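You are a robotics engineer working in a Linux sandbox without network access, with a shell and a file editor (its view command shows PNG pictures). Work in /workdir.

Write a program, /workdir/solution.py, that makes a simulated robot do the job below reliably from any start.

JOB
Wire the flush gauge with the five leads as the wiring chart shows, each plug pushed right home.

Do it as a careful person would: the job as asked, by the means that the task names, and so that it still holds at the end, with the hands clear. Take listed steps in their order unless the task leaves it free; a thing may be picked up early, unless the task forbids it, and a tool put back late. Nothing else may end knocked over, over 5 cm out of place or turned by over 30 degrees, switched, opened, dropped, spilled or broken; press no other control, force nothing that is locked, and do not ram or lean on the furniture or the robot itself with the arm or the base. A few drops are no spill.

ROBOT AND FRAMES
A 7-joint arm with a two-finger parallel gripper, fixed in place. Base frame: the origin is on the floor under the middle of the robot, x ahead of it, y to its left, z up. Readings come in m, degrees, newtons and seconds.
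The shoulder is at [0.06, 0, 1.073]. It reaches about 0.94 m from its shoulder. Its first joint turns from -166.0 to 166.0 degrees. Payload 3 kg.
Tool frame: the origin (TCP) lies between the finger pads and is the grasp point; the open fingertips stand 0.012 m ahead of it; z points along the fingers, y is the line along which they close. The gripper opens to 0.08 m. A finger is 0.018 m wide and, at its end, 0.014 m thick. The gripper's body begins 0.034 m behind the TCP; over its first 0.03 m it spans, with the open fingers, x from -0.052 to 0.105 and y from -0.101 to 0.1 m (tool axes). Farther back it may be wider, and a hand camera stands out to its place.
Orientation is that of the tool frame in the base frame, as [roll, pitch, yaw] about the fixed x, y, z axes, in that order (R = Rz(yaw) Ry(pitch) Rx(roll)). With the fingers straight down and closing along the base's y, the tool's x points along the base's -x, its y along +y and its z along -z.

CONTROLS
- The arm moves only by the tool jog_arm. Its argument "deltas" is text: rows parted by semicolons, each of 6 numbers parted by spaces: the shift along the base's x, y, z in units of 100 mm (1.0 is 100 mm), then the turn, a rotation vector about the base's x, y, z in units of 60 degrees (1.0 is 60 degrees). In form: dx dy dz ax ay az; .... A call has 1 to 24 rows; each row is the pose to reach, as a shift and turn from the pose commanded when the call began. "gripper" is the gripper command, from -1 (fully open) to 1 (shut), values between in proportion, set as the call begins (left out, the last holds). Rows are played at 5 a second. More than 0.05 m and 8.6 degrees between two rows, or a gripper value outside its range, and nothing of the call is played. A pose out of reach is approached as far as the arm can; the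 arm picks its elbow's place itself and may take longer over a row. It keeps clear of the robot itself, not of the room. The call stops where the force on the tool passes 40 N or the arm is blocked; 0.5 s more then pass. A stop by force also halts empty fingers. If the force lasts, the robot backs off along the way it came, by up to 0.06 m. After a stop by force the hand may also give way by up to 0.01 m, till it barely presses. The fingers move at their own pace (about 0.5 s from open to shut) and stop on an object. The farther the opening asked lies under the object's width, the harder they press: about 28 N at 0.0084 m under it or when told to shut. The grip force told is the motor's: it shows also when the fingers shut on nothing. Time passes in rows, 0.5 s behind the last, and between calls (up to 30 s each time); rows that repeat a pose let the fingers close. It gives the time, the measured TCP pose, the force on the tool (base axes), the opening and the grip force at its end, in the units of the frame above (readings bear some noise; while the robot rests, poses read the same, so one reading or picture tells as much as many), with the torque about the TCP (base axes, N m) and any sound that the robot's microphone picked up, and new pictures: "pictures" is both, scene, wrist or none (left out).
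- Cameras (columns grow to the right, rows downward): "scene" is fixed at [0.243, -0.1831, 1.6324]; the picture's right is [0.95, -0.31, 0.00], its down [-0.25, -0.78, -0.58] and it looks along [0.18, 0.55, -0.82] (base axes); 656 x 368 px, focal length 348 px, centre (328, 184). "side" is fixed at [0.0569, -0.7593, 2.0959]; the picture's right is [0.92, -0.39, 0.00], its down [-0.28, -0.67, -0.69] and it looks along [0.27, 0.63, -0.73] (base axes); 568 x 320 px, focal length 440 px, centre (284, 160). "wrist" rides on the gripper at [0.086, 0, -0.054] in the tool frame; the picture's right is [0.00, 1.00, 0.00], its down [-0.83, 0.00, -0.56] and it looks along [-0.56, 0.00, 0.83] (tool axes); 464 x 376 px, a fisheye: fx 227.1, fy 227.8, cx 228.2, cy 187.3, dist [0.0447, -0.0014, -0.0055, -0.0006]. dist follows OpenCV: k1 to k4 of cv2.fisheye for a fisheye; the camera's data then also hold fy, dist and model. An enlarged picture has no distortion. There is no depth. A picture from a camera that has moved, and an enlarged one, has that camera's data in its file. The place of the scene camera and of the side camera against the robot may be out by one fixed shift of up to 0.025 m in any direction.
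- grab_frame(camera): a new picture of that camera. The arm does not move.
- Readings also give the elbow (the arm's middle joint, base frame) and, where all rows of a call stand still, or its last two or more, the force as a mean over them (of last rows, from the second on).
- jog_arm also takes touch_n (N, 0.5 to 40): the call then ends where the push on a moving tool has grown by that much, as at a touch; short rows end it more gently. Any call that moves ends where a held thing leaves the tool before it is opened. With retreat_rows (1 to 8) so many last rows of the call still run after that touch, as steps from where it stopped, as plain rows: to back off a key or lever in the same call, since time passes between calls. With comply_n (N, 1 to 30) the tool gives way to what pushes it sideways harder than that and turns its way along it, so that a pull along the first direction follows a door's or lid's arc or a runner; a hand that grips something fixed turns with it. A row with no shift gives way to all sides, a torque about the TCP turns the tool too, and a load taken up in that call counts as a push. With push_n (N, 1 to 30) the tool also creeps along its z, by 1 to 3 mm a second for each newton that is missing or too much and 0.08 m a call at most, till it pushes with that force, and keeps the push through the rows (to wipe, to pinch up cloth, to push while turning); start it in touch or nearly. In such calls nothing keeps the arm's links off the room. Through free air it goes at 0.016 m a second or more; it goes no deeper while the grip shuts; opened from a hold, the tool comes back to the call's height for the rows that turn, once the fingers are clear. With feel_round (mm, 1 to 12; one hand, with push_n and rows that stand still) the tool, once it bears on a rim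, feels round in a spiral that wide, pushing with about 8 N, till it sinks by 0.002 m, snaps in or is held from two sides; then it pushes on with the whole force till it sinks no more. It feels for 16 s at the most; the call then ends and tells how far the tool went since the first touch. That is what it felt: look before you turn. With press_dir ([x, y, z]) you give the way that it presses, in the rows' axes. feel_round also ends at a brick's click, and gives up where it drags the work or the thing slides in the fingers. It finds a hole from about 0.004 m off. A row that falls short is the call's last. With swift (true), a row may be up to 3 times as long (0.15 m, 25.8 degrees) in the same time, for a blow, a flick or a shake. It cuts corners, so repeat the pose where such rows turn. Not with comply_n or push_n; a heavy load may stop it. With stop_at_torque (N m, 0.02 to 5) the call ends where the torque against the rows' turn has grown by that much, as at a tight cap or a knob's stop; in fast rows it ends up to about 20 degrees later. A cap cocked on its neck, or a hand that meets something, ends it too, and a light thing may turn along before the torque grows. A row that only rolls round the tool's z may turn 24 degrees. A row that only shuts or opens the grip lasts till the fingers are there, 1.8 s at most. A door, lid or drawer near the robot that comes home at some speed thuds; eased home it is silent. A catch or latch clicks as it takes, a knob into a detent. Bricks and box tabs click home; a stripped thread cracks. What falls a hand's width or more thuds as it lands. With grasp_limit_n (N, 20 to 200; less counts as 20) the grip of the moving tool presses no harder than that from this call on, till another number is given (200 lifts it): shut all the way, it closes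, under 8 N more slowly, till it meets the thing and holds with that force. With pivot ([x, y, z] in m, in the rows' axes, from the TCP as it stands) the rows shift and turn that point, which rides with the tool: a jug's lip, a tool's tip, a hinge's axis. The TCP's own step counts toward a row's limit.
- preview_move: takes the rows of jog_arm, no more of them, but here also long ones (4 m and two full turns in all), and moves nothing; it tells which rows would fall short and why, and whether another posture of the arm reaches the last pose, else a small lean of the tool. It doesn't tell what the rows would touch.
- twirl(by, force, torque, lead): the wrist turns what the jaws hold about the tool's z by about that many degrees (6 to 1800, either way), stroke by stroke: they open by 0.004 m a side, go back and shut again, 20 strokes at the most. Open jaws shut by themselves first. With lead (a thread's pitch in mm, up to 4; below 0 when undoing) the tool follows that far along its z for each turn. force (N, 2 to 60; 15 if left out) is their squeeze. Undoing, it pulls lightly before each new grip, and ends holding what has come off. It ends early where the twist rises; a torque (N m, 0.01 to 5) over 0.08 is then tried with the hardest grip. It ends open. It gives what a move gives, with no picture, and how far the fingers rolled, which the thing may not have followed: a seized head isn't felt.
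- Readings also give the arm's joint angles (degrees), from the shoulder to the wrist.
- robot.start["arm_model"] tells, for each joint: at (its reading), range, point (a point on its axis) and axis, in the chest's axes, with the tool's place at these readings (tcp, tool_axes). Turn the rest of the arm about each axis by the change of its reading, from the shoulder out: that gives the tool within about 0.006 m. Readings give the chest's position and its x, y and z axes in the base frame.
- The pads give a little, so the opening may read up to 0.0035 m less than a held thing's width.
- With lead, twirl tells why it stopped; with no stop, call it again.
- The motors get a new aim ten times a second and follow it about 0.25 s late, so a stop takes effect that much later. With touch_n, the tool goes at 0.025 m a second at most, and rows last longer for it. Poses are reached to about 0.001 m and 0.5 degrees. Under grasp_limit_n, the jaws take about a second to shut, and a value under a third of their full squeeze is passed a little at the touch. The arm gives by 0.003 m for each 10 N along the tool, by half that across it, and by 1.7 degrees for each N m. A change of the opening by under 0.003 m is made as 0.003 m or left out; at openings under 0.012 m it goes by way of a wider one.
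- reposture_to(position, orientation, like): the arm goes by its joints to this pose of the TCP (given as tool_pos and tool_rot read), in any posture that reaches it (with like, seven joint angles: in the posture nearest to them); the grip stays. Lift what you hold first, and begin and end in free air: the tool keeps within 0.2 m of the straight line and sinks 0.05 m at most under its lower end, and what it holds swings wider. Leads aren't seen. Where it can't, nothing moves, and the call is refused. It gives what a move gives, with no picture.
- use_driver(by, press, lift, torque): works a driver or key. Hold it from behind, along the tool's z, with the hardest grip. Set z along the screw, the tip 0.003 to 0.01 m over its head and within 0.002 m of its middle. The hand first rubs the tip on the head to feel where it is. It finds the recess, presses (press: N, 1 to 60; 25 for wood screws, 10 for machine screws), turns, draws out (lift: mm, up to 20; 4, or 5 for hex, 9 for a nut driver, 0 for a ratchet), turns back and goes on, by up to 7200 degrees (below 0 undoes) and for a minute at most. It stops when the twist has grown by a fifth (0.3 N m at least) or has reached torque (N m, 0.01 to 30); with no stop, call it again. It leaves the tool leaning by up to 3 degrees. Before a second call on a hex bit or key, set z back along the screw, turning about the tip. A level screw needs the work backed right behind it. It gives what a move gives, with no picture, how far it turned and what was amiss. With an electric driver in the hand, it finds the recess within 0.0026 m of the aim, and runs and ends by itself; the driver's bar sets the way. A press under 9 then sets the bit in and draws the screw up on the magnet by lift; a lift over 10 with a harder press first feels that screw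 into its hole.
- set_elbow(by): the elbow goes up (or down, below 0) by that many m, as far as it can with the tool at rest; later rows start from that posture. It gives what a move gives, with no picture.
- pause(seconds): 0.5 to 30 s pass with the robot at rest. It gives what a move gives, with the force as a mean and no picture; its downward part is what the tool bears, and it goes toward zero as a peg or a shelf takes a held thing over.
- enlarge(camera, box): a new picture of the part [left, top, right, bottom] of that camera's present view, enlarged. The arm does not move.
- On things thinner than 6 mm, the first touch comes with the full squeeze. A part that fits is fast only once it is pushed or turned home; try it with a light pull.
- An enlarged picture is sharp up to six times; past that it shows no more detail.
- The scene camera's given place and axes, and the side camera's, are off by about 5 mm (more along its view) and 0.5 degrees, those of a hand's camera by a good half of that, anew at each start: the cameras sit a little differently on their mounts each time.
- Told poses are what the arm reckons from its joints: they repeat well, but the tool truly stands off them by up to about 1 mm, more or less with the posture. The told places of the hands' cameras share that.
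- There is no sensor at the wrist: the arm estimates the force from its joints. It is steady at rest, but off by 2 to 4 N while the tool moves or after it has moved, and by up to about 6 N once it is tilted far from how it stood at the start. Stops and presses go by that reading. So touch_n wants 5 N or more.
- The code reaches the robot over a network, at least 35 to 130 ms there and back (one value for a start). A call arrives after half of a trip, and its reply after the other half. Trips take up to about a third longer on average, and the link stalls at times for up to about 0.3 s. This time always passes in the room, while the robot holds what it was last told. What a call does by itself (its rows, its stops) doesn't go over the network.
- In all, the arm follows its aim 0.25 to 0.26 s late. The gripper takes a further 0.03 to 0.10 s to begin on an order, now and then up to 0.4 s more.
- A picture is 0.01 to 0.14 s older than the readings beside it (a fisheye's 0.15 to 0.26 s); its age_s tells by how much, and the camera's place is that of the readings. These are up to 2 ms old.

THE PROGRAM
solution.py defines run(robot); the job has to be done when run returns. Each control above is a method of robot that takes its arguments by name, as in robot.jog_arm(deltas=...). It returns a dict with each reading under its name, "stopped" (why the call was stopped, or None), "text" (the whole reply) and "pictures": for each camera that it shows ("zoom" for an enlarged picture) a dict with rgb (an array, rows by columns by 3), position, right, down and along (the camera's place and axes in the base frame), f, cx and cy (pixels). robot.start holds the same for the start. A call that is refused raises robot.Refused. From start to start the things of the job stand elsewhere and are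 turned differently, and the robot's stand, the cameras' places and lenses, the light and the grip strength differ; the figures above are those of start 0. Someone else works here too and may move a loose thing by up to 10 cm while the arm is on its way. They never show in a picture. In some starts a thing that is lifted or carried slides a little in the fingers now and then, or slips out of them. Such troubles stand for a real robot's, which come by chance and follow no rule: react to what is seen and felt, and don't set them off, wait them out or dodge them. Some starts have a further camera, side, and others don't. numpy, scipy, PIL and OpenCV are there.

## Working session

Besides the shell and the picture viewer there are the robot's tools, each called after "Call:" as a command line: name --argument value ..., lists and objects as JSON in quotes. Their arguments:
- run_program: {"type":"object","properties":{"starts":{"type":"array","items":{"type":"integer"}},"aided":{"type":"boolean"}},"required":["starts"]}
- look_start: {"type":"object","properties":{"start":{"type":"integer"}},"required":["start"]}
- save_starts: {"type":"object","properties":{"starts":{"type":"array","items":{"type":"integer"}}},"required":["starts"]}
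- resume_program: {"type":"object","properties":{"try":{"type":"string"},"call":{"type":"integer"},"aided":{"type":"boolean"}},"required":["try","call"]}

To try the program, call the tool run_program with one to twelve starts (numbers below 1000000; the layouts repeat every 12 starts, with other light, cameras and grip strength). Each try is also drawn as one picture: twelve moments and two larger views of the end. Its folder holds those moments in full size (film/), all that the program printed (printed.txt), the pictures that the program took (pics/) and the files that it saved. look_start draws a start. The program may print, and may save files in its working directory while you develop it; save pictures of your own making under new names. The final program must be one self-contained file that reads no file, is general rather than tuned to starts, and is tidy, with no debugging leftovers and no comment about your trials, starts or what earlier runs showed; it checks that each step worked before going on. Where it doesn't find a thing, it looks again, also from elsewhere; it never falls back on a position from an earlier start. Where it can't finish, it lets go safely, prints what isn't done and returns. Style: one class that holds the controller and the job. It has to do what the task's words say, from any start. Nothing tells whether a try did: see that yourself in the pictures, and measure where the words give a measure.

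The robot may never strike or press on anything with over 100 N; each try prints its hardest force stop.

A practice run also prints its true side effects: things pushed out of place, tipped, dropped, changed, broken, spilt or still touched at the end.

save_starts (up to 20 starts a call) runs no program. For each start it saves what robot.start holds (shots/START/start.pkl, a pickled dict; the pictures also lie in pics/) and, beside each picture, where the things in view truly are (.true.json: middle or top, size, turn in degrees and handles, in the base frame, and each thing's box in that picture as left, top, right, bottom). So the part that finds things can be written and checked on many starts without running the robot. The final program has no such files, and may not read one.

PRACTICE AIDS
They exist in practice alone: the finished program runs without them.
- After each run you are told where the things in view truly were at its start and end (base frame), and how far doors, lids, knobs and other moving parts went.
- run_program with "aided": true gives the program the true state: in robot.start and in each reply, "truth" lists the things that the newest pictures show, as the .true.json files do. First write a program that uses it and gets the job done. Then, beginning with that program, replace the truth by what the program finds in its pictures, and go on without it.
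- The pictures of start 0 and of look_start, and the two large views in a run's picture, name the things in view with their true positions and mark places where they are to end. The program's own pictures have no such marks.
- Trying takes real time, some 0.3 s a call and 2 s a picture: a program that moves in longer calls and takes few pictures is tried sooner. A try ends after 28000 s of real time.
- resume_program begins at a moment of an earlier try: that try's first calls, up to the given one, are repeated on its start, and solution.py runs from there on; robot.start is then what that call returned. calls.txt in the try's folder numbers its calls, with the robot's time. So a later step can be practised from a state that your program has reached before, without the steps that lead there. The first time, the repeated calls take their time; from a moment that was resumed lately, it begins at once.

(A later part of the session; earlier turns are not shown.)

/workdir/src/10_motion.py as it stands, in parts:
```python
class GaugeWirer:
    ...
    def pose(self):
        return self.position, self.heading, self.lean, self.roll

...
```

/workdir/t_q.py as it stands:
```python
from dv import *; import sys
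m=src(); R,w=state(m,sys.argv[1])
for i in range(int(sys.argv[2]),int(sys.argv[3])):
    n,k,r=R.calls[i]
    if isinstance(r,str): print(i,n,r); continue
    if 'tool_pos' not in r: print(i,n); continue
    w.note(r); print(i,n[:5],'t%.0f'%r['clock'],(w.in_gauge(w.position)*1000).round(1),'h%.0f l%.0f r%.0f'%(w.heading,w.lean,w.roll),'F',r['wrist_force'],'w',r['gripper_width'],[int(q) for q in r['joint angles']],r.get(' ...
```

```bash
cd /workdir; cat > lg.py <<'E'
import sys,re
run=sys.argv[1]; lo=int(sys.argv[2]) if len(sys.argv)>2 else 0; hi=int(sys.argv[3]) if len(sys.argv)>3 else 10**9
full=len(sys.argv)>4; n=0
for l in open(f'/workdir/runs/{run}/log.txt'):
    mm=re.search(r'#(\d+)',l); n=int(mm.group(1)) if mm else n
    if not lo<=n<=hi: continue
    l=re.sub(r' cpu[\d.]+','',l.strip()); l=re.sub(r' +',' ',l).replace(' p0.0','').replace(' None','').replace(' r0>','>')
    l=re.sub(r'stopped in row \d+: the force on the tool changed by as much as was asked.*got','TOUCH',l)
    l=re.sub(r'; the commanded pose[^;]*?(got|one)','',l)
    if l.startswith(('STATE','PLUGGED')) or re.search(r'(survey_gauge|read_chart|choices|enter)( \{.*)?$',l): continue
    if not full:
        if l.startswith('!') and ('snap' in l or 'TOUCH' in l and not re.search(r',\d\d\d\.\d\) h',l)) and 'pop' not in l: continue
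        if re.search(r' (sight|take|lay|put_away|pull_out) ?',l) and 'TROUBLE' not in l or 'push True' in l or re.search(r'check <.*> True',l): continue
        if ' scan ' in l:
            if not re.search('MISSED|FALSE|ODD|SUSP',l): continue
            l=re.sub(r' scan .*plugged',' scan plugged',l)
        l=re.sub(r'(\d)\.\d(?=[,)> ])',r'\1',l) if 'PULL' not in l else l
        l=re.sub(r'#(\d+)-\d+',r'#\1',l).replace(' CHOICE','')
    print(l[:330])
E
for s in 0 7; do echo == $s; python lg.py 024_start$s; done
```

```text
== 0
#44 t68 fetch green <G(-104,-380,14) h105 l-18 o23 ->-0.05>
HANG hand (-113,-438,640) h60 ['gre(-87,-364,104) h8 t6', 'gre(-132,-468,606) h-88 t55']
#50 t100 draw_out landing (-140,-460,7)
#81 t138 connect blue <G(-108,122,16) h90 l14 o23 ->-0>
HANG hand (-123,-1,640) h-60 ['blu(-121,-3,633) h-60 t90', 'blu(-162,65,84) h111 t2']
#87 t177 draw_out landing (-150,20,7)
#117 t217 connect blue <G(-222,116,17) h120 l28 o23 ->0>
#148 t274 connect black <G(-130,-323,16) h-105 l14 o28 ->-0>
HANG hand (-122,-348,640) h60 ['blu(-17,-300,46) h0 t90', 'blu(-17,-0,46) h0 t90', 'bla(-157,-404,82) h-122 t2', 'bla(-121,-346,632) h59 t90']
#154 t332 draw_out landing (-150,-370,7)
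#184 t372 connect black <G(-154,-414,17) h-80 l28 o28 ->-0>
#212 t428 connect green <G(-128,-480,16) h-115 l14 o23 ->-0.21>
#220 t487 draw_out landing (-190,50,7)
#249 t530 connect green <G(-189,103,16) h180 l14 o23 ->-0.05>
#278 t585 connect yellow <G(-232,329,16) h90 l14 o23 ->0.21>
#284 t639 draw_out landing (-250,20,7)
#312 t678 connect yellow <G(-195,-1,16) h-60 l14 o23 ->0>
#340 t728 connect red <G(-247,234,17) h70 l0 o23 ->0.05>
! #346 (-245,232,208) h70 l4 F[3, -1, -2.8] w0.0137 TOUCH
#346 sweep TROUBLE what was held was stopped on its way | at (-245,232,208) w0.0137
#374 t785 connect red <G(-270,83,17) h40 l0 o23 ->0.05>
! #383 (-267,82,134) h43 l2 F[7, 4, -2.8] w0.0139 TOUCH
#383 sweep TROUBLE what was held was stopped on its way | at (-267,82,134) w0.0139
! #384 (-270,-7,34) h43 l2 F[-0, 1, 1.5] w0.0137 pop, pop
#406 t829 check <yellow(-31,102,45) h-7 s0.16> False TRUE yel(-19,123,8) h31 t90
#410 t835 check <yellow(-28,206,45) h-1 s0.14> False TRUE yel(-19,123,8) h31 t90
#391 t835 scan plugged 8 SUSPECTS {0, 0.21} MISSED yel(-19,123,8) h31 t90 MISSED yel(-35,69,9) h19 t90
#415 t840 reseat yellow <G(-19,210,53) h0 l14 o23 ->0.21>
#416 t841 check <yellow(-20,208,45) h12 s0.13> False TRUE yel(-19,123,8) h31 t90
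#417 t858 scan plugged 7 SUSPECTS {0.1} MISSED yel(-19,123,8) h31 t90
#433 t862 reseat yellow <G(-19,100,53) h0 l14 o23 ->0>
#434 t864 check <yellow(-21,100,45) h-11 s0.14> False TRUE yel(-19,123,8) h31 t90
#451 t888 fetch yellow <G(-102,76,12) h15 l0 o19 ->0.21>
#457 t939 draw_out landing (-200,60,7)
#468 t965 scan plugged 6 MISSED yel(-218,327,143) h42 t3 MISSED yel(-169,34,9) h106 t90 MISSED yel(-145,248,207) h-14 t2 MISSED yel(-161,31,11) h111 t81 MISSED yel(-77,151,209) h-22 t17 MISSED yel(-74,131,207) h-22 t2 MISSED yel(-71,-140,207) h-79 t18 MISSED yel(-83,-161,205) h-80 t1 MISSED yel(-68,-416,208) h-76 t16 MISSED yel(
#484 t972 connect yellow <G(-134,61,16) h0 l14 o23 ->0.21>
#484 aim TROUBLE the yellow plug is no longer where it was | at (-134,60,66) w0.0238
! #489 (-222,276,290) h0 l-12 F[-0, 0, -0.5] w0.0328 thud
#488 t994 scan plugged 6 MISSED yel(-116,48,130) h-91 t10
#504 t1002 connect yellow <G(-114,243,16) h85 l14 o23 ->0.21>
#510 t1056 draw_out landing (-270,-50,7)
#538 t1094 connect yellow <G(-284,-53,16) h275 l14 o23 ->0>
#568 t1151 connect red <G(-274,13,17) h40 l28 o23 ->0.32 r12>
#574 t1201 draw_out landing (-270,-0,7)
#602 t1243 connect red <G(-289,-35,16) h275 l14 o23 ->0.05>
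#1 t1296 work
DONE
! #666 (-27,99,55) h-0 l14 F[-0, 1, 0.5] w0.0137 pop
PULL 0.1 0.0:-0.8 0.0:2.8 0.0:2.8 0.0:2.8 0.0:5.0 0.0:4.9 0.1:4.8 0.1:6.9 0.1:6.9 0.9:7.5 0.9:7.4 1.4:8.1 1.4:8.1 1.9:8.4 2.4:8.3 2.4:8.3 2.8:8.6 3.3:8.6 8.0:-0.5
! #692 (-25,-99,54) h0 l14 F[-0, 1, 1.1] w0.0183 pop
PULL -0.1 0.0:-1.0 0.0:1.7 0.0:1.8 0.0:1.6 0.1:5.4 0.1:5.5 0.4:7.1 0.4:7.0 0.8:7.2 1.1:7.0 1.3:7.2 1.6:7.3 2.9:7.9 2.9:7.7 2.9:7.7 7.3:-0.2
#704 t1371 check <black(-25,-98,45) h7 s0.25> False TRUE bla(-28,-93,10) h-7 t83
#711 t1376 check <yellow(-25,96,45) h2 s0.09> False TRUE red(-17,50,46) h-180 t90
#695 t1381 scan plugged 10 SUSPECTS {-0, 0.1} MISSED yel(-50,131,9) h-81 t90 MISSED bla(-28,-93,10) h-7 t83
#721 t1386 reseat yellow <G(-19,100,54) h0 l14 o23 ->0>
#722 t1388 check <yellow(-21,98,45) h13 s0.11> False TRUE red(-17,50,46) h-180 t90
#723 t1404 scan plugged 9 SUSPECTS {-0.1} MISSED bla(-28,-93,10) h-7 t83
#739 t1408 reseat black <G(-18,-100,54) h0 l14 o28 ->-0>
#740 t1410 check <black(-20,-98,45) h4 s0.29> False TRUE bla(-28,-93,10) h-7 t83
#757 t1432 start_over yellow <G(-19,210,54) h0 l14 o23 ->0.21>
! #761 (-47,210,53) h0 l15 F[0, 0, 0.0] w0.0139 pop
#762 t1487 draw_out landing (-130,-150,7)
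== 7
#44 t68 connect black <G(-81,272,16) h95 l14 o28 ->-0>
HANG hand (-162,-488,640) h60 ['bla(-161,-486,630) h60 t95', 'bla(-162,-561,79) h-117 t5']
#50 t112 draw_out landing (-190,-510,7)
#81 t156 connect black <G(-178,-570,17) h-70 l28 o28 ->-0>
#109 t209 connect blue <G(-120,166,16) h95 l14 o23 ->-0>
HANG hand (-222,49,640) h-60 ['blu(-222,48,632) h-60 t90', 'blu(-258,89,81) h114 t3', 'bla(-19,-99,44) h0 t92', 'bla(-19,-399,46) h0 t88']
#115 t266 draw_out landing (-250,70,7)
#145 t306 connect blue <G(-193,149,17) h85 l0 o23 ->0>
#173 t356 connect yellow <G(-197,360,16) h95 l14 o23 ->0.21>
#181 t416 draw_out landing (-130,-200,7)
#210 t454 connect yellow <G(-146,-208,17) h-55 l0 o23 ->0>
#239 t506 connect green <G(-173,269,16) h95 l14 o23 ->-0.05>
#247 t569 draw_out landing (-210,-460,7)
! #258 (-24,-49,52) h-1 l12 F[-0, 1, -1.2] w0.0136 stopped in row 5: it sank and bears again, or is held from two sides
#259 t593 push False at (-22,-49,51) F[-0, 2, -4.6] w0.0136
#259 finish TROUBLE the green plug did not go home | at (-50,-48,52) w0.0136
#285 t636 connect green <G(-202,-508,15) h-65 l7 o23 ->-0.05>
#291 t692 draw_out landing (-140,-470,7)
#320 t733 connect green <G(-159,-558,16) h-90 l14 o23 ->-0.21>
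#349 t784 connect red <G(-301,341,16) h90 l14 o23 ->0.32>
#355 t839 draw_out landing (-230,10,7)
#384 t876 connect red <G(-247,284,16) h75 l14 o23 ->0.05>
#410 t918 check <black(-17,-99,45) h-0 s0.75> False TRUE bla(-19,-99,44) h0 t91
#397 t923 scan plugged 10 SUSPECTS {-0.1}
#423 t928 reseat black <G(-18,-100,54) h-0 l14 o28 ->-0>
#1 t948 work
DONE
! #463 (-35,100,54) h-0 l-0 F[-2, 2, 0.1] w0.0136 pop
PULL 0.1 0.0:-1.5 0.0:0.5 0.0:0.5 0.0:0.5 0.0:2.0 0.0:4.4 0.0:4.5 0.0:6.0 0.7:6.9 0.7:6.8 1.4:6.9 1.4:6.9 2.0:7.1 2.6:7.4 2.6:7.4 3.3:7.5 3.3:7.4 6.4:1.3 7.8:-2.4
! #491 (-26,-100,54) h0 l14 F[-2, 2, -0.8] w0.0181 pop
PULL -0.1 0.0:-0.7 0.0:-0.8 0.0:1.8 0.0:3.6 0.0:3.6 0.0:3.6 0.0:5.8 0.0:7.6 0.0:7.6 0.6:7.6 0.6:7.5 1.5:7.5 1.7:7.6 1.7:7.5 2.4:8.0 3.2:7.9 3.3:7.8 7.5:-2.0
#502 t1024 check <black(-26,-96,45) h-15 s0.31> False TRUE bla(-28,-91,8) h-5 t85
#510 t1030 check <yellow(-28,102,45) h4 s0.40> False TRUE yel(-29,96,8) h8 t90
#494 t1035 scan plugged 10 SUSPECTS {-0, 0.1} MISSED yel(-29,96,8) h8 t90 MISSED bla(-28,-91,8) h-5 t85
#520 t1040 reseat yellow <G(-28,100,55) h-0 l-0 o23 ->0>
#521 t1042 check <yellow(-29,100,45) h9 s0.30> False TRUE yel(-29,96,8) h8 t90
#522 t1060 scan plugged 9 SUSPECTS {-0.1} MISSED bla(-28,-91,8) h-5 t85
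#538 t1065 reseat black <G(-18,-100,54) h-0 l14 o28 ->-0>
#539 t1066 check <black(-19,-98,45) h2 s0.25> False TRUE bla(-28,-91,8) h-5 t85
#556 t1089 start_over yellow <G(-19,210,55) h-0 l14 o23 ->0.21>
! #560 (-47,209,55) h0 l14 F[-0, 0, 0.3] w0.0136 pop
#561 t1142 draw_out landing (-270,40,7)
#589 t1182 connect yellow <G(-76,3,17) h-25 l28 o23 ->0>
! #600 (-21,101,102) h0 l28 F[-2, -3, -4.0] w0.0229 pop
! #601 (-21,101,221) h0 l28 F[-0, 1, -0.8] w0.0227 pop
#610 t1218 check <yellow(-20,99,45) h0 s0.81> False TRUE yel(-22,101,45) h1 t91
#614 t1223 check <blue(-18,3,45) h-15 s0.10> False TRUE red(-20,53,44) h-3 t92
#615 t1223 check <green(-19,-49,45) h-1 s0.74> False TRUE gre(-22,-48,45) h-1 t90
#621 t1228 check <blue(-28,-301,45) h-0 s0.14> False TRUE gre(-19,-208,46) h-1 t88
#601 t1228 scan plugged 9 SUSPECTS {0, 0, -0.05, -0.3} ODD yel(-22,101,45) h1 t91 ODD gre(-22,-48,45) h-1 t90 MISSED blu(-74,-204,8) h-62 t90 MISSED bla(-30,-78,8) h3 t85 MISSED blu(-110,58,23) h-52 t40 MISSED blu(-132,372,168) h-6 t13 MISSED blu(-44,-0,8) h10 t90 MISSED blu(-118,156,179) h-19 t14 MISSED blu(-109,144,178) h-29 t
#626 t1235 reseat yellow <G(-28,100,54) h-0 l28 o23 ->0>
#627 t1237 check <yellow(-19,99,45) h1 s0.74> False TRUE yel(-22,101,45) h1 t91
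#632 t1250 push False at (-25,100,53) F[-24, -3, 4.4] w0.0136
! #634 (-44,100,54) h0 l28 F[-0, 0, -0.8] w0.0136 pop
#632 finish TROUBLE the yellow plug did not go home | at (-44,100,54) w0.0136
#653 t1279 check <blue(-19,-0,45) h12 s0.10> False TRUE gre(-22,-50,45) h2 t90
#654 t1279 check <green(-19,-50,45) h2 s0.77> False TRUE gre(-22,-50,45) h2 t90
#660 t1284 check <blue(-13,-301,45) h-3 s0.11> False TRUE gre(-19,-208,46) h-1 t88
#642 t1284 scan plugged 8 SUSPECTS {0, -0.05, -0.3} ODD gre(-22,-50,45) h2 t90 MISSED blu(-152,-58,8) h-113 t88 MISSED blu(-89,36,14) h124 t65 MISSED bla(-105,76,8) h66 t85 FALSE <black(-99,89,7) h100 s0.76>
```

```bash
cd /workdir; for s in 10 2; do echo == $s; python lg.py 024_start$s; done
```

```text
== 10
#44 t65 fetch black <G(-29,-164,12) h90 l0 o20 ->-0>
HANG hand (-183,-13,640) h-60 ['bla(-146,-29,119) h-72 t4', 'bla(-206,24,591) h133 t38']
#50 t103 draw_out landing (-210,10,7)
#79 t142 connect green <G(-117,-438,16) h-95 l14 o23 ->-0.21>
HANG hand (-172,88,640) h-60 ['gre(-228,239,94) h118 t8', 'gre(-172,87,633) h-60 t90']
#85 t181 draw_out landing (-200,110,7)
! #99 (-10,-209,79) h0 l12 F[-0, -1, -0.5] w0.0227 stopped in row 6: the force on the tool passed its limit at 40 N (the readings are from after the stop)
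#116 t223 connect green <G(-229,247,16) h95 l14 o23 ->-0.05>
#145 t278 connect blue <G(-130,-373,16) h-85 l14 o23 ->-0>
HANG hand (-182,69,639) h-60 ['gre(-16,-50,46) h0 t90', 'gre(-17,-210,46) h-1 t89', 'blu(-215,127,81) h115 t2', 'blu(-182,69,632) h-60 t90']
#151 t335 draw_out landing (-210,90,7)
#165 t370 scan plugged 3 MISSED bla(-219,-132,10) h-44 t90
#181 t375 connect blue <G(-175,93,17) h70 l0 o23 ->0>
#193 t419 scan plugged 4 MISSED bla(-219,-132,10) h-38 t90
#209 t427 connect black <G(-192,-455,16) h120 l14 o28 ->-0>
#211 t439 topple at (-176,-443,76) F[1, -0, -1.6] w0.0275
#216 t458 scan plugged 4 MISSED bla(-219,-132,11) h-31 t90
#232 t465 connect yellow <G(-151,349,16) h90 l14 o23 ->0.21>
#238 t522 draw_out landing (-130,-110,7)
#251 t554 scan plugged 5 MISSED yel(9,-187,9) h-43 t90 MISSED bla(-219,-132,10) h-35 t90 FALSE <yellow(-4,-176,7) h-45 s0.66>
#267 t560 start_over yellow <G(-19,210,53) h0 l14 o23 ->0.21>
! #271 (-46,210,53) h0 l14 F[1, -0, 1.0] w0.0139 pop
#272 t614 draw_out landing (-250,10,7)
#284 t647 scan plugged 5 MISSED bla(-209,-131,10) h-17 t90
#300 t654 connect yellow <G(-218,-5,16) h-60 l14 o23 ->0>
#312 t700 scan plugged 6 MISSED bla(-209,-131,10) h-15 t90
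#328 t708 connect black <G(-181,-449,16) h115 l14 o28 ->-0>
#330 t720 topple at (-201,-456,76) F[1, -0, -3.4] w0.0277
#335 t741 scan plugged 6 MISSED bla(-209,-131,10) h-4 t90
#351 t751 fetch black <G(-163,-491,12) h135 l0 o19 ->-0>
#357 t810 draw_out landing (-140,-120,7)
#386 t846 connect black <G(-106,-156,16) h105 l14 o28 ->-0>
#386 aim TROUBLE the black plug is no longer where it was | at (-106,-156,66) w0.0275
#390 t870 scan plugged 6 MISSED bla(-113,-564,15) h35 t73
#406 t878 connect black <G(-105,-153,16) h105 l14 o28 ->-0>
#412 t933 draw_out landing (-150,-510,7)
! #422 (-24,-101,58) h2 l12 F[-1, 1, 1.0] w0.0185 stopped in row 5: it sank and bears again, or is held from two sides
#423 t960 push False at (-23,-100,58) F[-3, 0, 1.8] w0.0185
#423 finish TROUBLE the black plug did not go home | at (-50,-100,57) w0.0185
#447 t1002 connect black <G(-136,-143,16) h-30 l14 o28 ->-0>
#449 t1014 topple at (-146,-159,77) F[0, -0, 0.2] w0.0275
#470 t1041 connect red <G(-295,349,16) h90 l21 o23 ->0.32 r12>
#476 t1096 draw_out landing (-270,10,7)
#505 t1134 connect red <G(-247,127,17) h-5 l28 o23 ->0.05>
#533 t1183 connect black <G(-174,-544,15) h-40 l7 o28 ->-0>
#535 t1195 topple at (-166,-523,76) F[0, 1, -0.2] w0.0275
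#556 t1218 connect black <G(-141,-153,16) h-35 l14 o28 ->-0>
#558 t1230 topple at (-156,-168,77) F[0, -0, -1.8] w0.0275
#579 t1256 connect black <G(-149,-164,16) h-40 l14 o28 ->-0>
#581 t1268 topple at (-138,-149,77) F[-0, -0, -0.7] w0.0275
#602 t1294 connect black <G(-164,-536,15) h-25 l7 o28 ->-0>
#604 t1306 topple at (-173,-551,76) F[1, 0, -0.7] w0.0275
#625 t1332 fetch black <G(-178,-132,12) h165 l0 o19 ->-0>
! #627 (-178,-132,12) h165 l-0 F[-0, -1, -0.9] w0.0196 stopped in row 6: the force on the tool passed its limit at 40 N (the readings are from after the stop)
#631 t1392 draw_out landing (-270,-10,7)
#660 t1432 connect black <G(-165,-406,16) h110 l14 o28 ->-0>
#660 aim TROUBLE the black plug is no longer where it was | at (-164,-405,66) w0.0277
#680 t1467 connect black <G(-230,-73,16) h125 l21 o28 ->-0>
#682 t1479 topple at (-251,-81,76) F[0, 0, -2.2] w0.0277
#703 t1508 connect black <G(-166,-408,16) h115 l14 o28 ->-0>
#709 plug_in TROUBLE the fingers do not hold what they should | at (-165,-408,15) w0.0216
#1 work TROUBLE CAP | at (-165,-407,65) w0.0306
== 2
#44 t66 fetch blue <G(-43,164,12) h90 l0 o19 ->0>
HANG hand (-143,-388,640) h60 ['blu(-120,-341,506) h-36 t8', 'blu(-169,-404,195) h-25 t4']
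#53 t107 draw_out landing (-170,-410,7)
#82 t142 fetch black <G(-70,-164,12) h90 l0 o19 ->-0>
HANG hand (-132,-487,640) h60 ['bla(-101,-459,350) h21 t4', 'bla(-153,-507,353) h-71 t5']
#88 t178 draw_out landing (-160,-510,7)
#117 t212 connect green <G(-179,210,16) h100 l14 o23 ->-0.05>
HANG hand (-152,-439,641) h60 ['gre(-152,-437,633) h60 t90', 'gre(-205,-432,84) h-130 t9']
#123 t254 draw_out landing (-180,-460,7)
#154 t294 connect green <G(-244,-227,17) h90 l0 o23 ->-0.21>
#183 t348 connect blue <G(-123,-391,16) h-40 l14 o23 ->-0>
HANG hand (-172,48,640) h-60 ['gre(-17,-50,45) h0 t90', 'gre(-17,-210,45) h0 t90', 'blu(-203,108,86) h120 t4', 'blu(-172,47,632) h-60 t91']
#189 t404 draw_out landing (-200,70,7)
#203 t436 scan plugged 3 MISSED bla(-143,-283,6) h-68 t90
#219 t442 connect blue <G(-191,71,16) h40 l14 o23 ->0>
#231 t491 scan plugged 4 MISSED bla(-143,-283,6) h-68 t90
#247 t499 fetch black <G(-36,-169,12) h90 l0 o25 ->-0>
#255 t554 draw_out landing (-130,-450,7)
#283 t588 connect black <G(-142,-369,16) h-105 l14 o28 ->-0>
#285 t600 topple at (-162,-364,76) F[1, -1, -2.6] w0.0278
#306 t626 connect black <G(-155,-365,16) h-110 l14 o28 ->-0>
#308 t638 topple at (-137,-374,76) F[0, 0, -1.7] w0.0278
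#329 t665 connect yellow <G(-246,235,16) h90 l14 o23 ->0.21>
#335 t720 draw_out landing (-230,-50,7)
#364 t758 connect yellow <G(-239,-70,16) h-65 l14 o23 ->0>
#392 t809 fetch black <G(-136,-332,12) h75 l0 o19 ->-0>
#398 t865 draw_out landing (-230,-10,7)
#426 t901 connect black <G(-216,-402,16) h115 l14 o28 ->-0>
#432 t954 draw_out landing (-200,-460,7)
#460 t996 connect black <G(-238,-420,17) h205 l28 o28 ->-0>
#460 aim TROUBLE the black plug cannot be taken as it lies | at (-238,-419,66) w0.027
#480 t1033 connect black <G(-239,-418,17) h200 l28 o28 ->-0>
#480 aim TROUBLE the black plug cannot be taken as it lies | at (-239,-417,67) w0.0281
#500 t1069 connect black <G(-244,-425,17) h205 l28 o28 ->-0>
#510 t1098 push False at (-32,-400,54) F[-1, -1, -2.3] w0.0181
#510 finish TROUBLE the black plug did not go home | at (-60,-399,54) w0.0181
#535 t1135 connect black <G(-151,-451,20) h20 l28 o28 ->-0>
#545 t1176 push False at (-34,-402,63) F[-2, -2, -4.3] w0.0181
#545 finish TROUBLE the black plug did not go home | at (-62,-401,63) w0.0181
#571 t1214 connect black <G(-146,-468,20) h15 l28 o28 ->-0>
#599 t1262 connect red <G(-285,430,17) h90 l28 o23 ->0.32 r12>
#605 t1318 draw_out landing (-270,-10,7)
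#618 t1352 scan plugged 9 MISSED red(-369,325,-263) h-167 t1
#634 t1357 start_over red <G(-23,318,54) h-0 l28 o23 ->0.32 r12>
! #638 (-50,318,54) h0 l28 F[1, -2, -6.4] w0.0137 pop
#639 t1413 draw_out landing (-260,-70,7)
#668 t1452 connect red <G(-214,-101,17) h-55 l28 o23 ->0.05>
#1 t1499 work
DONE
! #731 (-27,99,55) h-0 l14 F[-1, -2, -2.1] w0.0137 pop
PULL 0.1 0.0:-0.6 0.0:0.4 0.0:3.4 0.0:3.4 0.0:3.4 0.0:5.9 0.0:5.9 0.0:8.2 0.0:8.2 0.0:8.1 0.8:8.5 0.8:8.5 1.8:8.2 1.8:8.2 2.8:7.2 2.9:7.9 2.9:7.9 6.3:2.3 6.3:2.2 7.9:-1.2
! #758 (-25,-100,53) h0 l14 F[-0, -3, -2.8] w0.0181 pop
PULL -0.1 0.0:1.2 0.0:4.2 0.0:4.2 0.0:7.4 0.0:7.4 0.0:7.3 0.4:9.3 0.4:9.2 0.8:9.6 1.1:9.8 2.1:9.8 2.2:9.7 2.2:9.6 2.6:9.8 2.8:9.9 3.6:9.9 7.5:-0.3
```

```bash
cd /workdir; cat t_v.py; python lg.py 024_start0 338 390 f; python lg.py 024_start0 449 470 f | cut -c1-200; python lg.py 024_start10 92 100 f;  python t_q.py 024_start10 94 101; for r in 024_start10 024_start2; do grep "sight <black" runs/$r/log.txt | sed 's/ cpu[0-9.]*//; s/from <[^>]*>//' ; done
```

```text
from dv import *
import sys
ims=[]
for a in sys.argv[1:]:
    run,idx=a.split(':'); R=Replay(run)
    for i in map(int,idx.split(',')):
        while R.calls[i][0]!='enlarge': i-=1
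        im=R.rep(i)['pictures']['zoom']['rgb'][...,::-1].copy(); cv2.putText(im,str(i),(5,20),0,0.7,(255,255,255),2); ims.append(cv2.resize(im,(400,400)))
grid(ims,3,'v/a.png')
#340 t728 CHOICE connect red <G(-247,234,17) h70 l0 o23 ->0.05>
#340-342 t730 sight <red(-243.3,244.5,7.4) h69.2 s0.68> from <red(-243.0,245.0,7.2) h70.1 s0.87> TRUE red(-243,243,9) h69 t90
#342-346 t737 take at (-247.2,234.4,17.8) F[-0.5, 1.7, 1.3] w0.0137
! #346 (-245.1,232.7,208.9) h70 l4 F[3.2, -1.0, -2.8] w0.0137 TOUCH
#346-347 sweep TROUBLE what was held was stopped on its way | at (-245.1,232.7,208.9) w0.0137
#347-358 t761 lay at (-265.8,62.2,67.6) F[-1.0, 0.0, -0.4] w0.0227
#347-358 t761 put_away
#358-371 t778 scan red(-280,-385,-65) red(-261,91,40) plugged 8
#374 t785 CHOICE connect red <G(-270,83,17) h40 l0 o23 ->0.05>
#374-376 t787 sight <red(-261.8,91.5,7.4) h42.6 s0.68> from <red(-261.0,91.0,7.2) h40.1 s0.86> TRUE red(-263,91,9) h43 t90
#376-383 t797 take at (-270.6,82.9,18.7) F[1.1, 2.2, 1.6] w0.0139
! #383 (-267.4,82.5,134.4) h43 l2 F[7.2, 4.0, -2.8] w0.0139 TOUCH
#383-384 sweep TROUBLE what was held was stopped on its way | at (-267.4,82.5,134.4) w0.0139
! #384 (-270.9,-7.1,34.6) h43 l2 F[-0.3, 1.9, 1.5] w0.0137 pop, pop
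! #386 (-267.5,-6.8,19.4) h43 l3 F[-2.0, 1.7, 2.2] w0.0137 TOUCH
#384-391 t814 lay at (-267.3,-7.9,69.3) F[-1.3, 2.0, 0.0] w0.0227
#384-391 t814 put_away
#451 t888 CHOICE fetch yellow <G(-102,76,12) h15 l0 o19 ->0.21>
! #453 (-102.1,76.3,13.2) h15 l0 F[-1.4, 0.8, 1.0] w0.0186 TOUCH
#451-457 t896 take at (-101.9,76.6,14.0) F[-1.2, 1.7, -0.4] w0.0029
#457-463 t939 draw_out landing (-200,60,7)
#463-468 t948 lay at (-250.4,307.5,65.9) F[-0.9, 1.2, -1.7] w0.0118
#468-481 t965 scan red(-269,17,40) red(-306,-398,-50) yel(-153,5,160) yel(-131,61,0) plugged 6 MISSED yel(-218,327,143) h42 t3 MISSED yel(-169,34,9) h106 t90 MISSED yel(-145,248,207) h-14 t2 MISSED ye
! #97 (-10.8,-209.9,52.6) h0 l13 F[-26.1, 1.3, 5.7] w0.0136 snap
#96-98 t196 push True at (-10.8,-209.9,52.6) F[-26.1, 1.3, 5.7] w0.0136
! #99 (-10.3,-209.8,79.9) h0 l12 F[-0.1, -1.7, -0.5] w0.0227 stopped in row 6: the force on the tool passed its limit at 40 N (the readings are from after the stop)
#100-113 t217 scan bla(-200,-218,170) bla(-188,-450,105) blu(-130,-376,-85) blu(-43,209,80) gre(-229,250,95) red(-295,352,90) red(-310,-246,-95) yel(-158,443,95) yel(-22,-125,-50) plugged 1
94 jog_a t185 [ -47.4 -210.1   53.3] h0 l14 r0 F [0.8, -0.9, 0.7] w 0.0136 [27, 21, -14, 149, -24, -3, 39]   
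95 jog_a t189 [ -25.1 -209.8   53.7] h0 l14 r0 F [-2.1, 2.2, 1.7] w 0.0136 [22, 22, -10, 145, -23, -1, 37]   
96 jog_a t193 [ -19.2 -209.7   53.3] h0 l13 r-0 F [-18.0, 1.0, 4.4] w 0.0136 [20, 23, -7, 144, -22, 0, 36]   
97 jog_a t196 [ -10.8 -209.9   52.6] h0 l13 r-0 F [-26.1, 1.3, 5.7] w 0.0136 [18, 23, -5, 142, -22, 1, 35] snap  
98 jog_a t198 [ -10.8 -209.6   52.7] h0 l13 r-0 F [-1.4, 2.3, 1.0] w 0.0224 [18, 23, -5, 142, -22, 2, 34]   
99 jog_a t200 [ -10.3 -209.8   79.9] h0 l12 r-1 F [-0.1, -1.7, -0.5] w 0.0227 [15, 18, -1, 143, -19, 7, 32]  stopped in row 6: the force on the tool passe 
100 jog_a t202 [ -10.4 -209.9  220.6] h0 l12 r-1 F [-1.1, -0.7, 0.1] w 0.0227 [11, -2, 4, 143, -7, 28, 21]   
#209-211 t428 sight <black|(-195.0,-451.8,10.4) h122.2 p3.2 s0.81>  TRUE bla(-193,-453,10) h-48 t90
#328-330 t710 sight <black|(-184.9,-444.4,9.5) h118.3 p0.0 s0.77>  TRUE bla(-182,-446,10) h-58 t90
#386-388 t848 sight <black(-108.1,-150.7,8.0) h98.0 p-4.7 s0.47>  TRUE bla(-106,-152,14) h99 t69
#406-408 t880 sight <black(-106.8,-150.2,6.8) h106.0 p0.0 s0.36>  TRUE bla(-106,-152,14) h99 t69
#447-449 t1004 sight <black|(-134.4,-143.5,9.5) h-28.3 p0.0 s0.72>  TRUE bla(-135,-143,10) h-93 t90
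#533-535 t1185 sight <black|(-172.0,-544.0,9.5) h-35.5 p0.0 s0.74>  TRUE bla(-173,-544,10) h-18 t90
#556-558 t1220 sight <black|(-141.0,-154.8,9.5) h-37.1 p0.0 s0.75>  TRUE bla(-141,-154,10) h-90 t90
#579-581 t1258 sight <black|(-149.4,-165.4,9.5) h-43.7 p0.0 s0.77>  TRUE bla(-150,-164,10) h-95 t90
#602-604 t1295 sight <black|(-158.5,-536.5,9.5) h-23.7 p0.0 s0.69>  TRUE bla(-160,-536,10) h-6 t90
#660-662 t1434 sight <black|(-164.3,-404.4,9.5) h113.5 p0.0 s0.38>  TRUE bla(-165,-407,14) h119 t84
#680-682 t1468 sight <black|(-237.2,-67.7,9.5) h125.8 p0.0 s0.61>  TRUE bla(-230,-72,12) h120 t89
#703-705 t1510 sight <black|(-157.8,-414.9,9.5) h113.8 p0.0 s0.41>  TRUE bla(-164,-406,15) h119 t82
#283-285 t590 sight <black|(-144.6,-373.4,9.5) h-108.9 p0.0 s0.80>  TRUE bla(-144,-371,10) h-19 t89
#306-308 t628 sight <black|(-156.8,-368.7,9.5) h-112.4 p0.0 s0.80>  TRUE bla(-156,-366,10) h-22 t89
#426-428 t903 sight <black(-217.3,-400.1,6.8) h115.8 p0.0 s0.80>  TRUE bla(-217,-400,6) h-64 t90
#460-462 t998 sight <black(-252.2,-427.1,8.7) h-157.1 p7.2 s0.75>  TRUE bla(-254,-427,7) h23 t93
#480-482 t1034 sight <black(-254.4,-428.5,8.0) h-156.7 p4.3 s0.79>  TRUE bla(-254,-427,7) h23 t93
#500-502 t1071 sight <black(-258.9,-430.1,6.8) h-158.4 p0.0 s0.66>  TRUE bla(-254,-427,7) h23 t93
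#535-537 t1137 sight <black(-138.8,-447.3,6.8) h19.1 p0.0 s0.54>  TRUE bla(-140,-447,10) h-161 t78
#571-573 t1215 sight <black(-134.7,-463.0,9.6) h12.3 p-10.4 s0.64>  TRUE bla(-136,-462,10) h-167 t78
```

```bash
cd /workdir; python t_v.py 024_start0:341,375,485 024_start7:240,590 024_start10:210,329,407,704 024_start2:284,501,536
```

```text
(no output)
```

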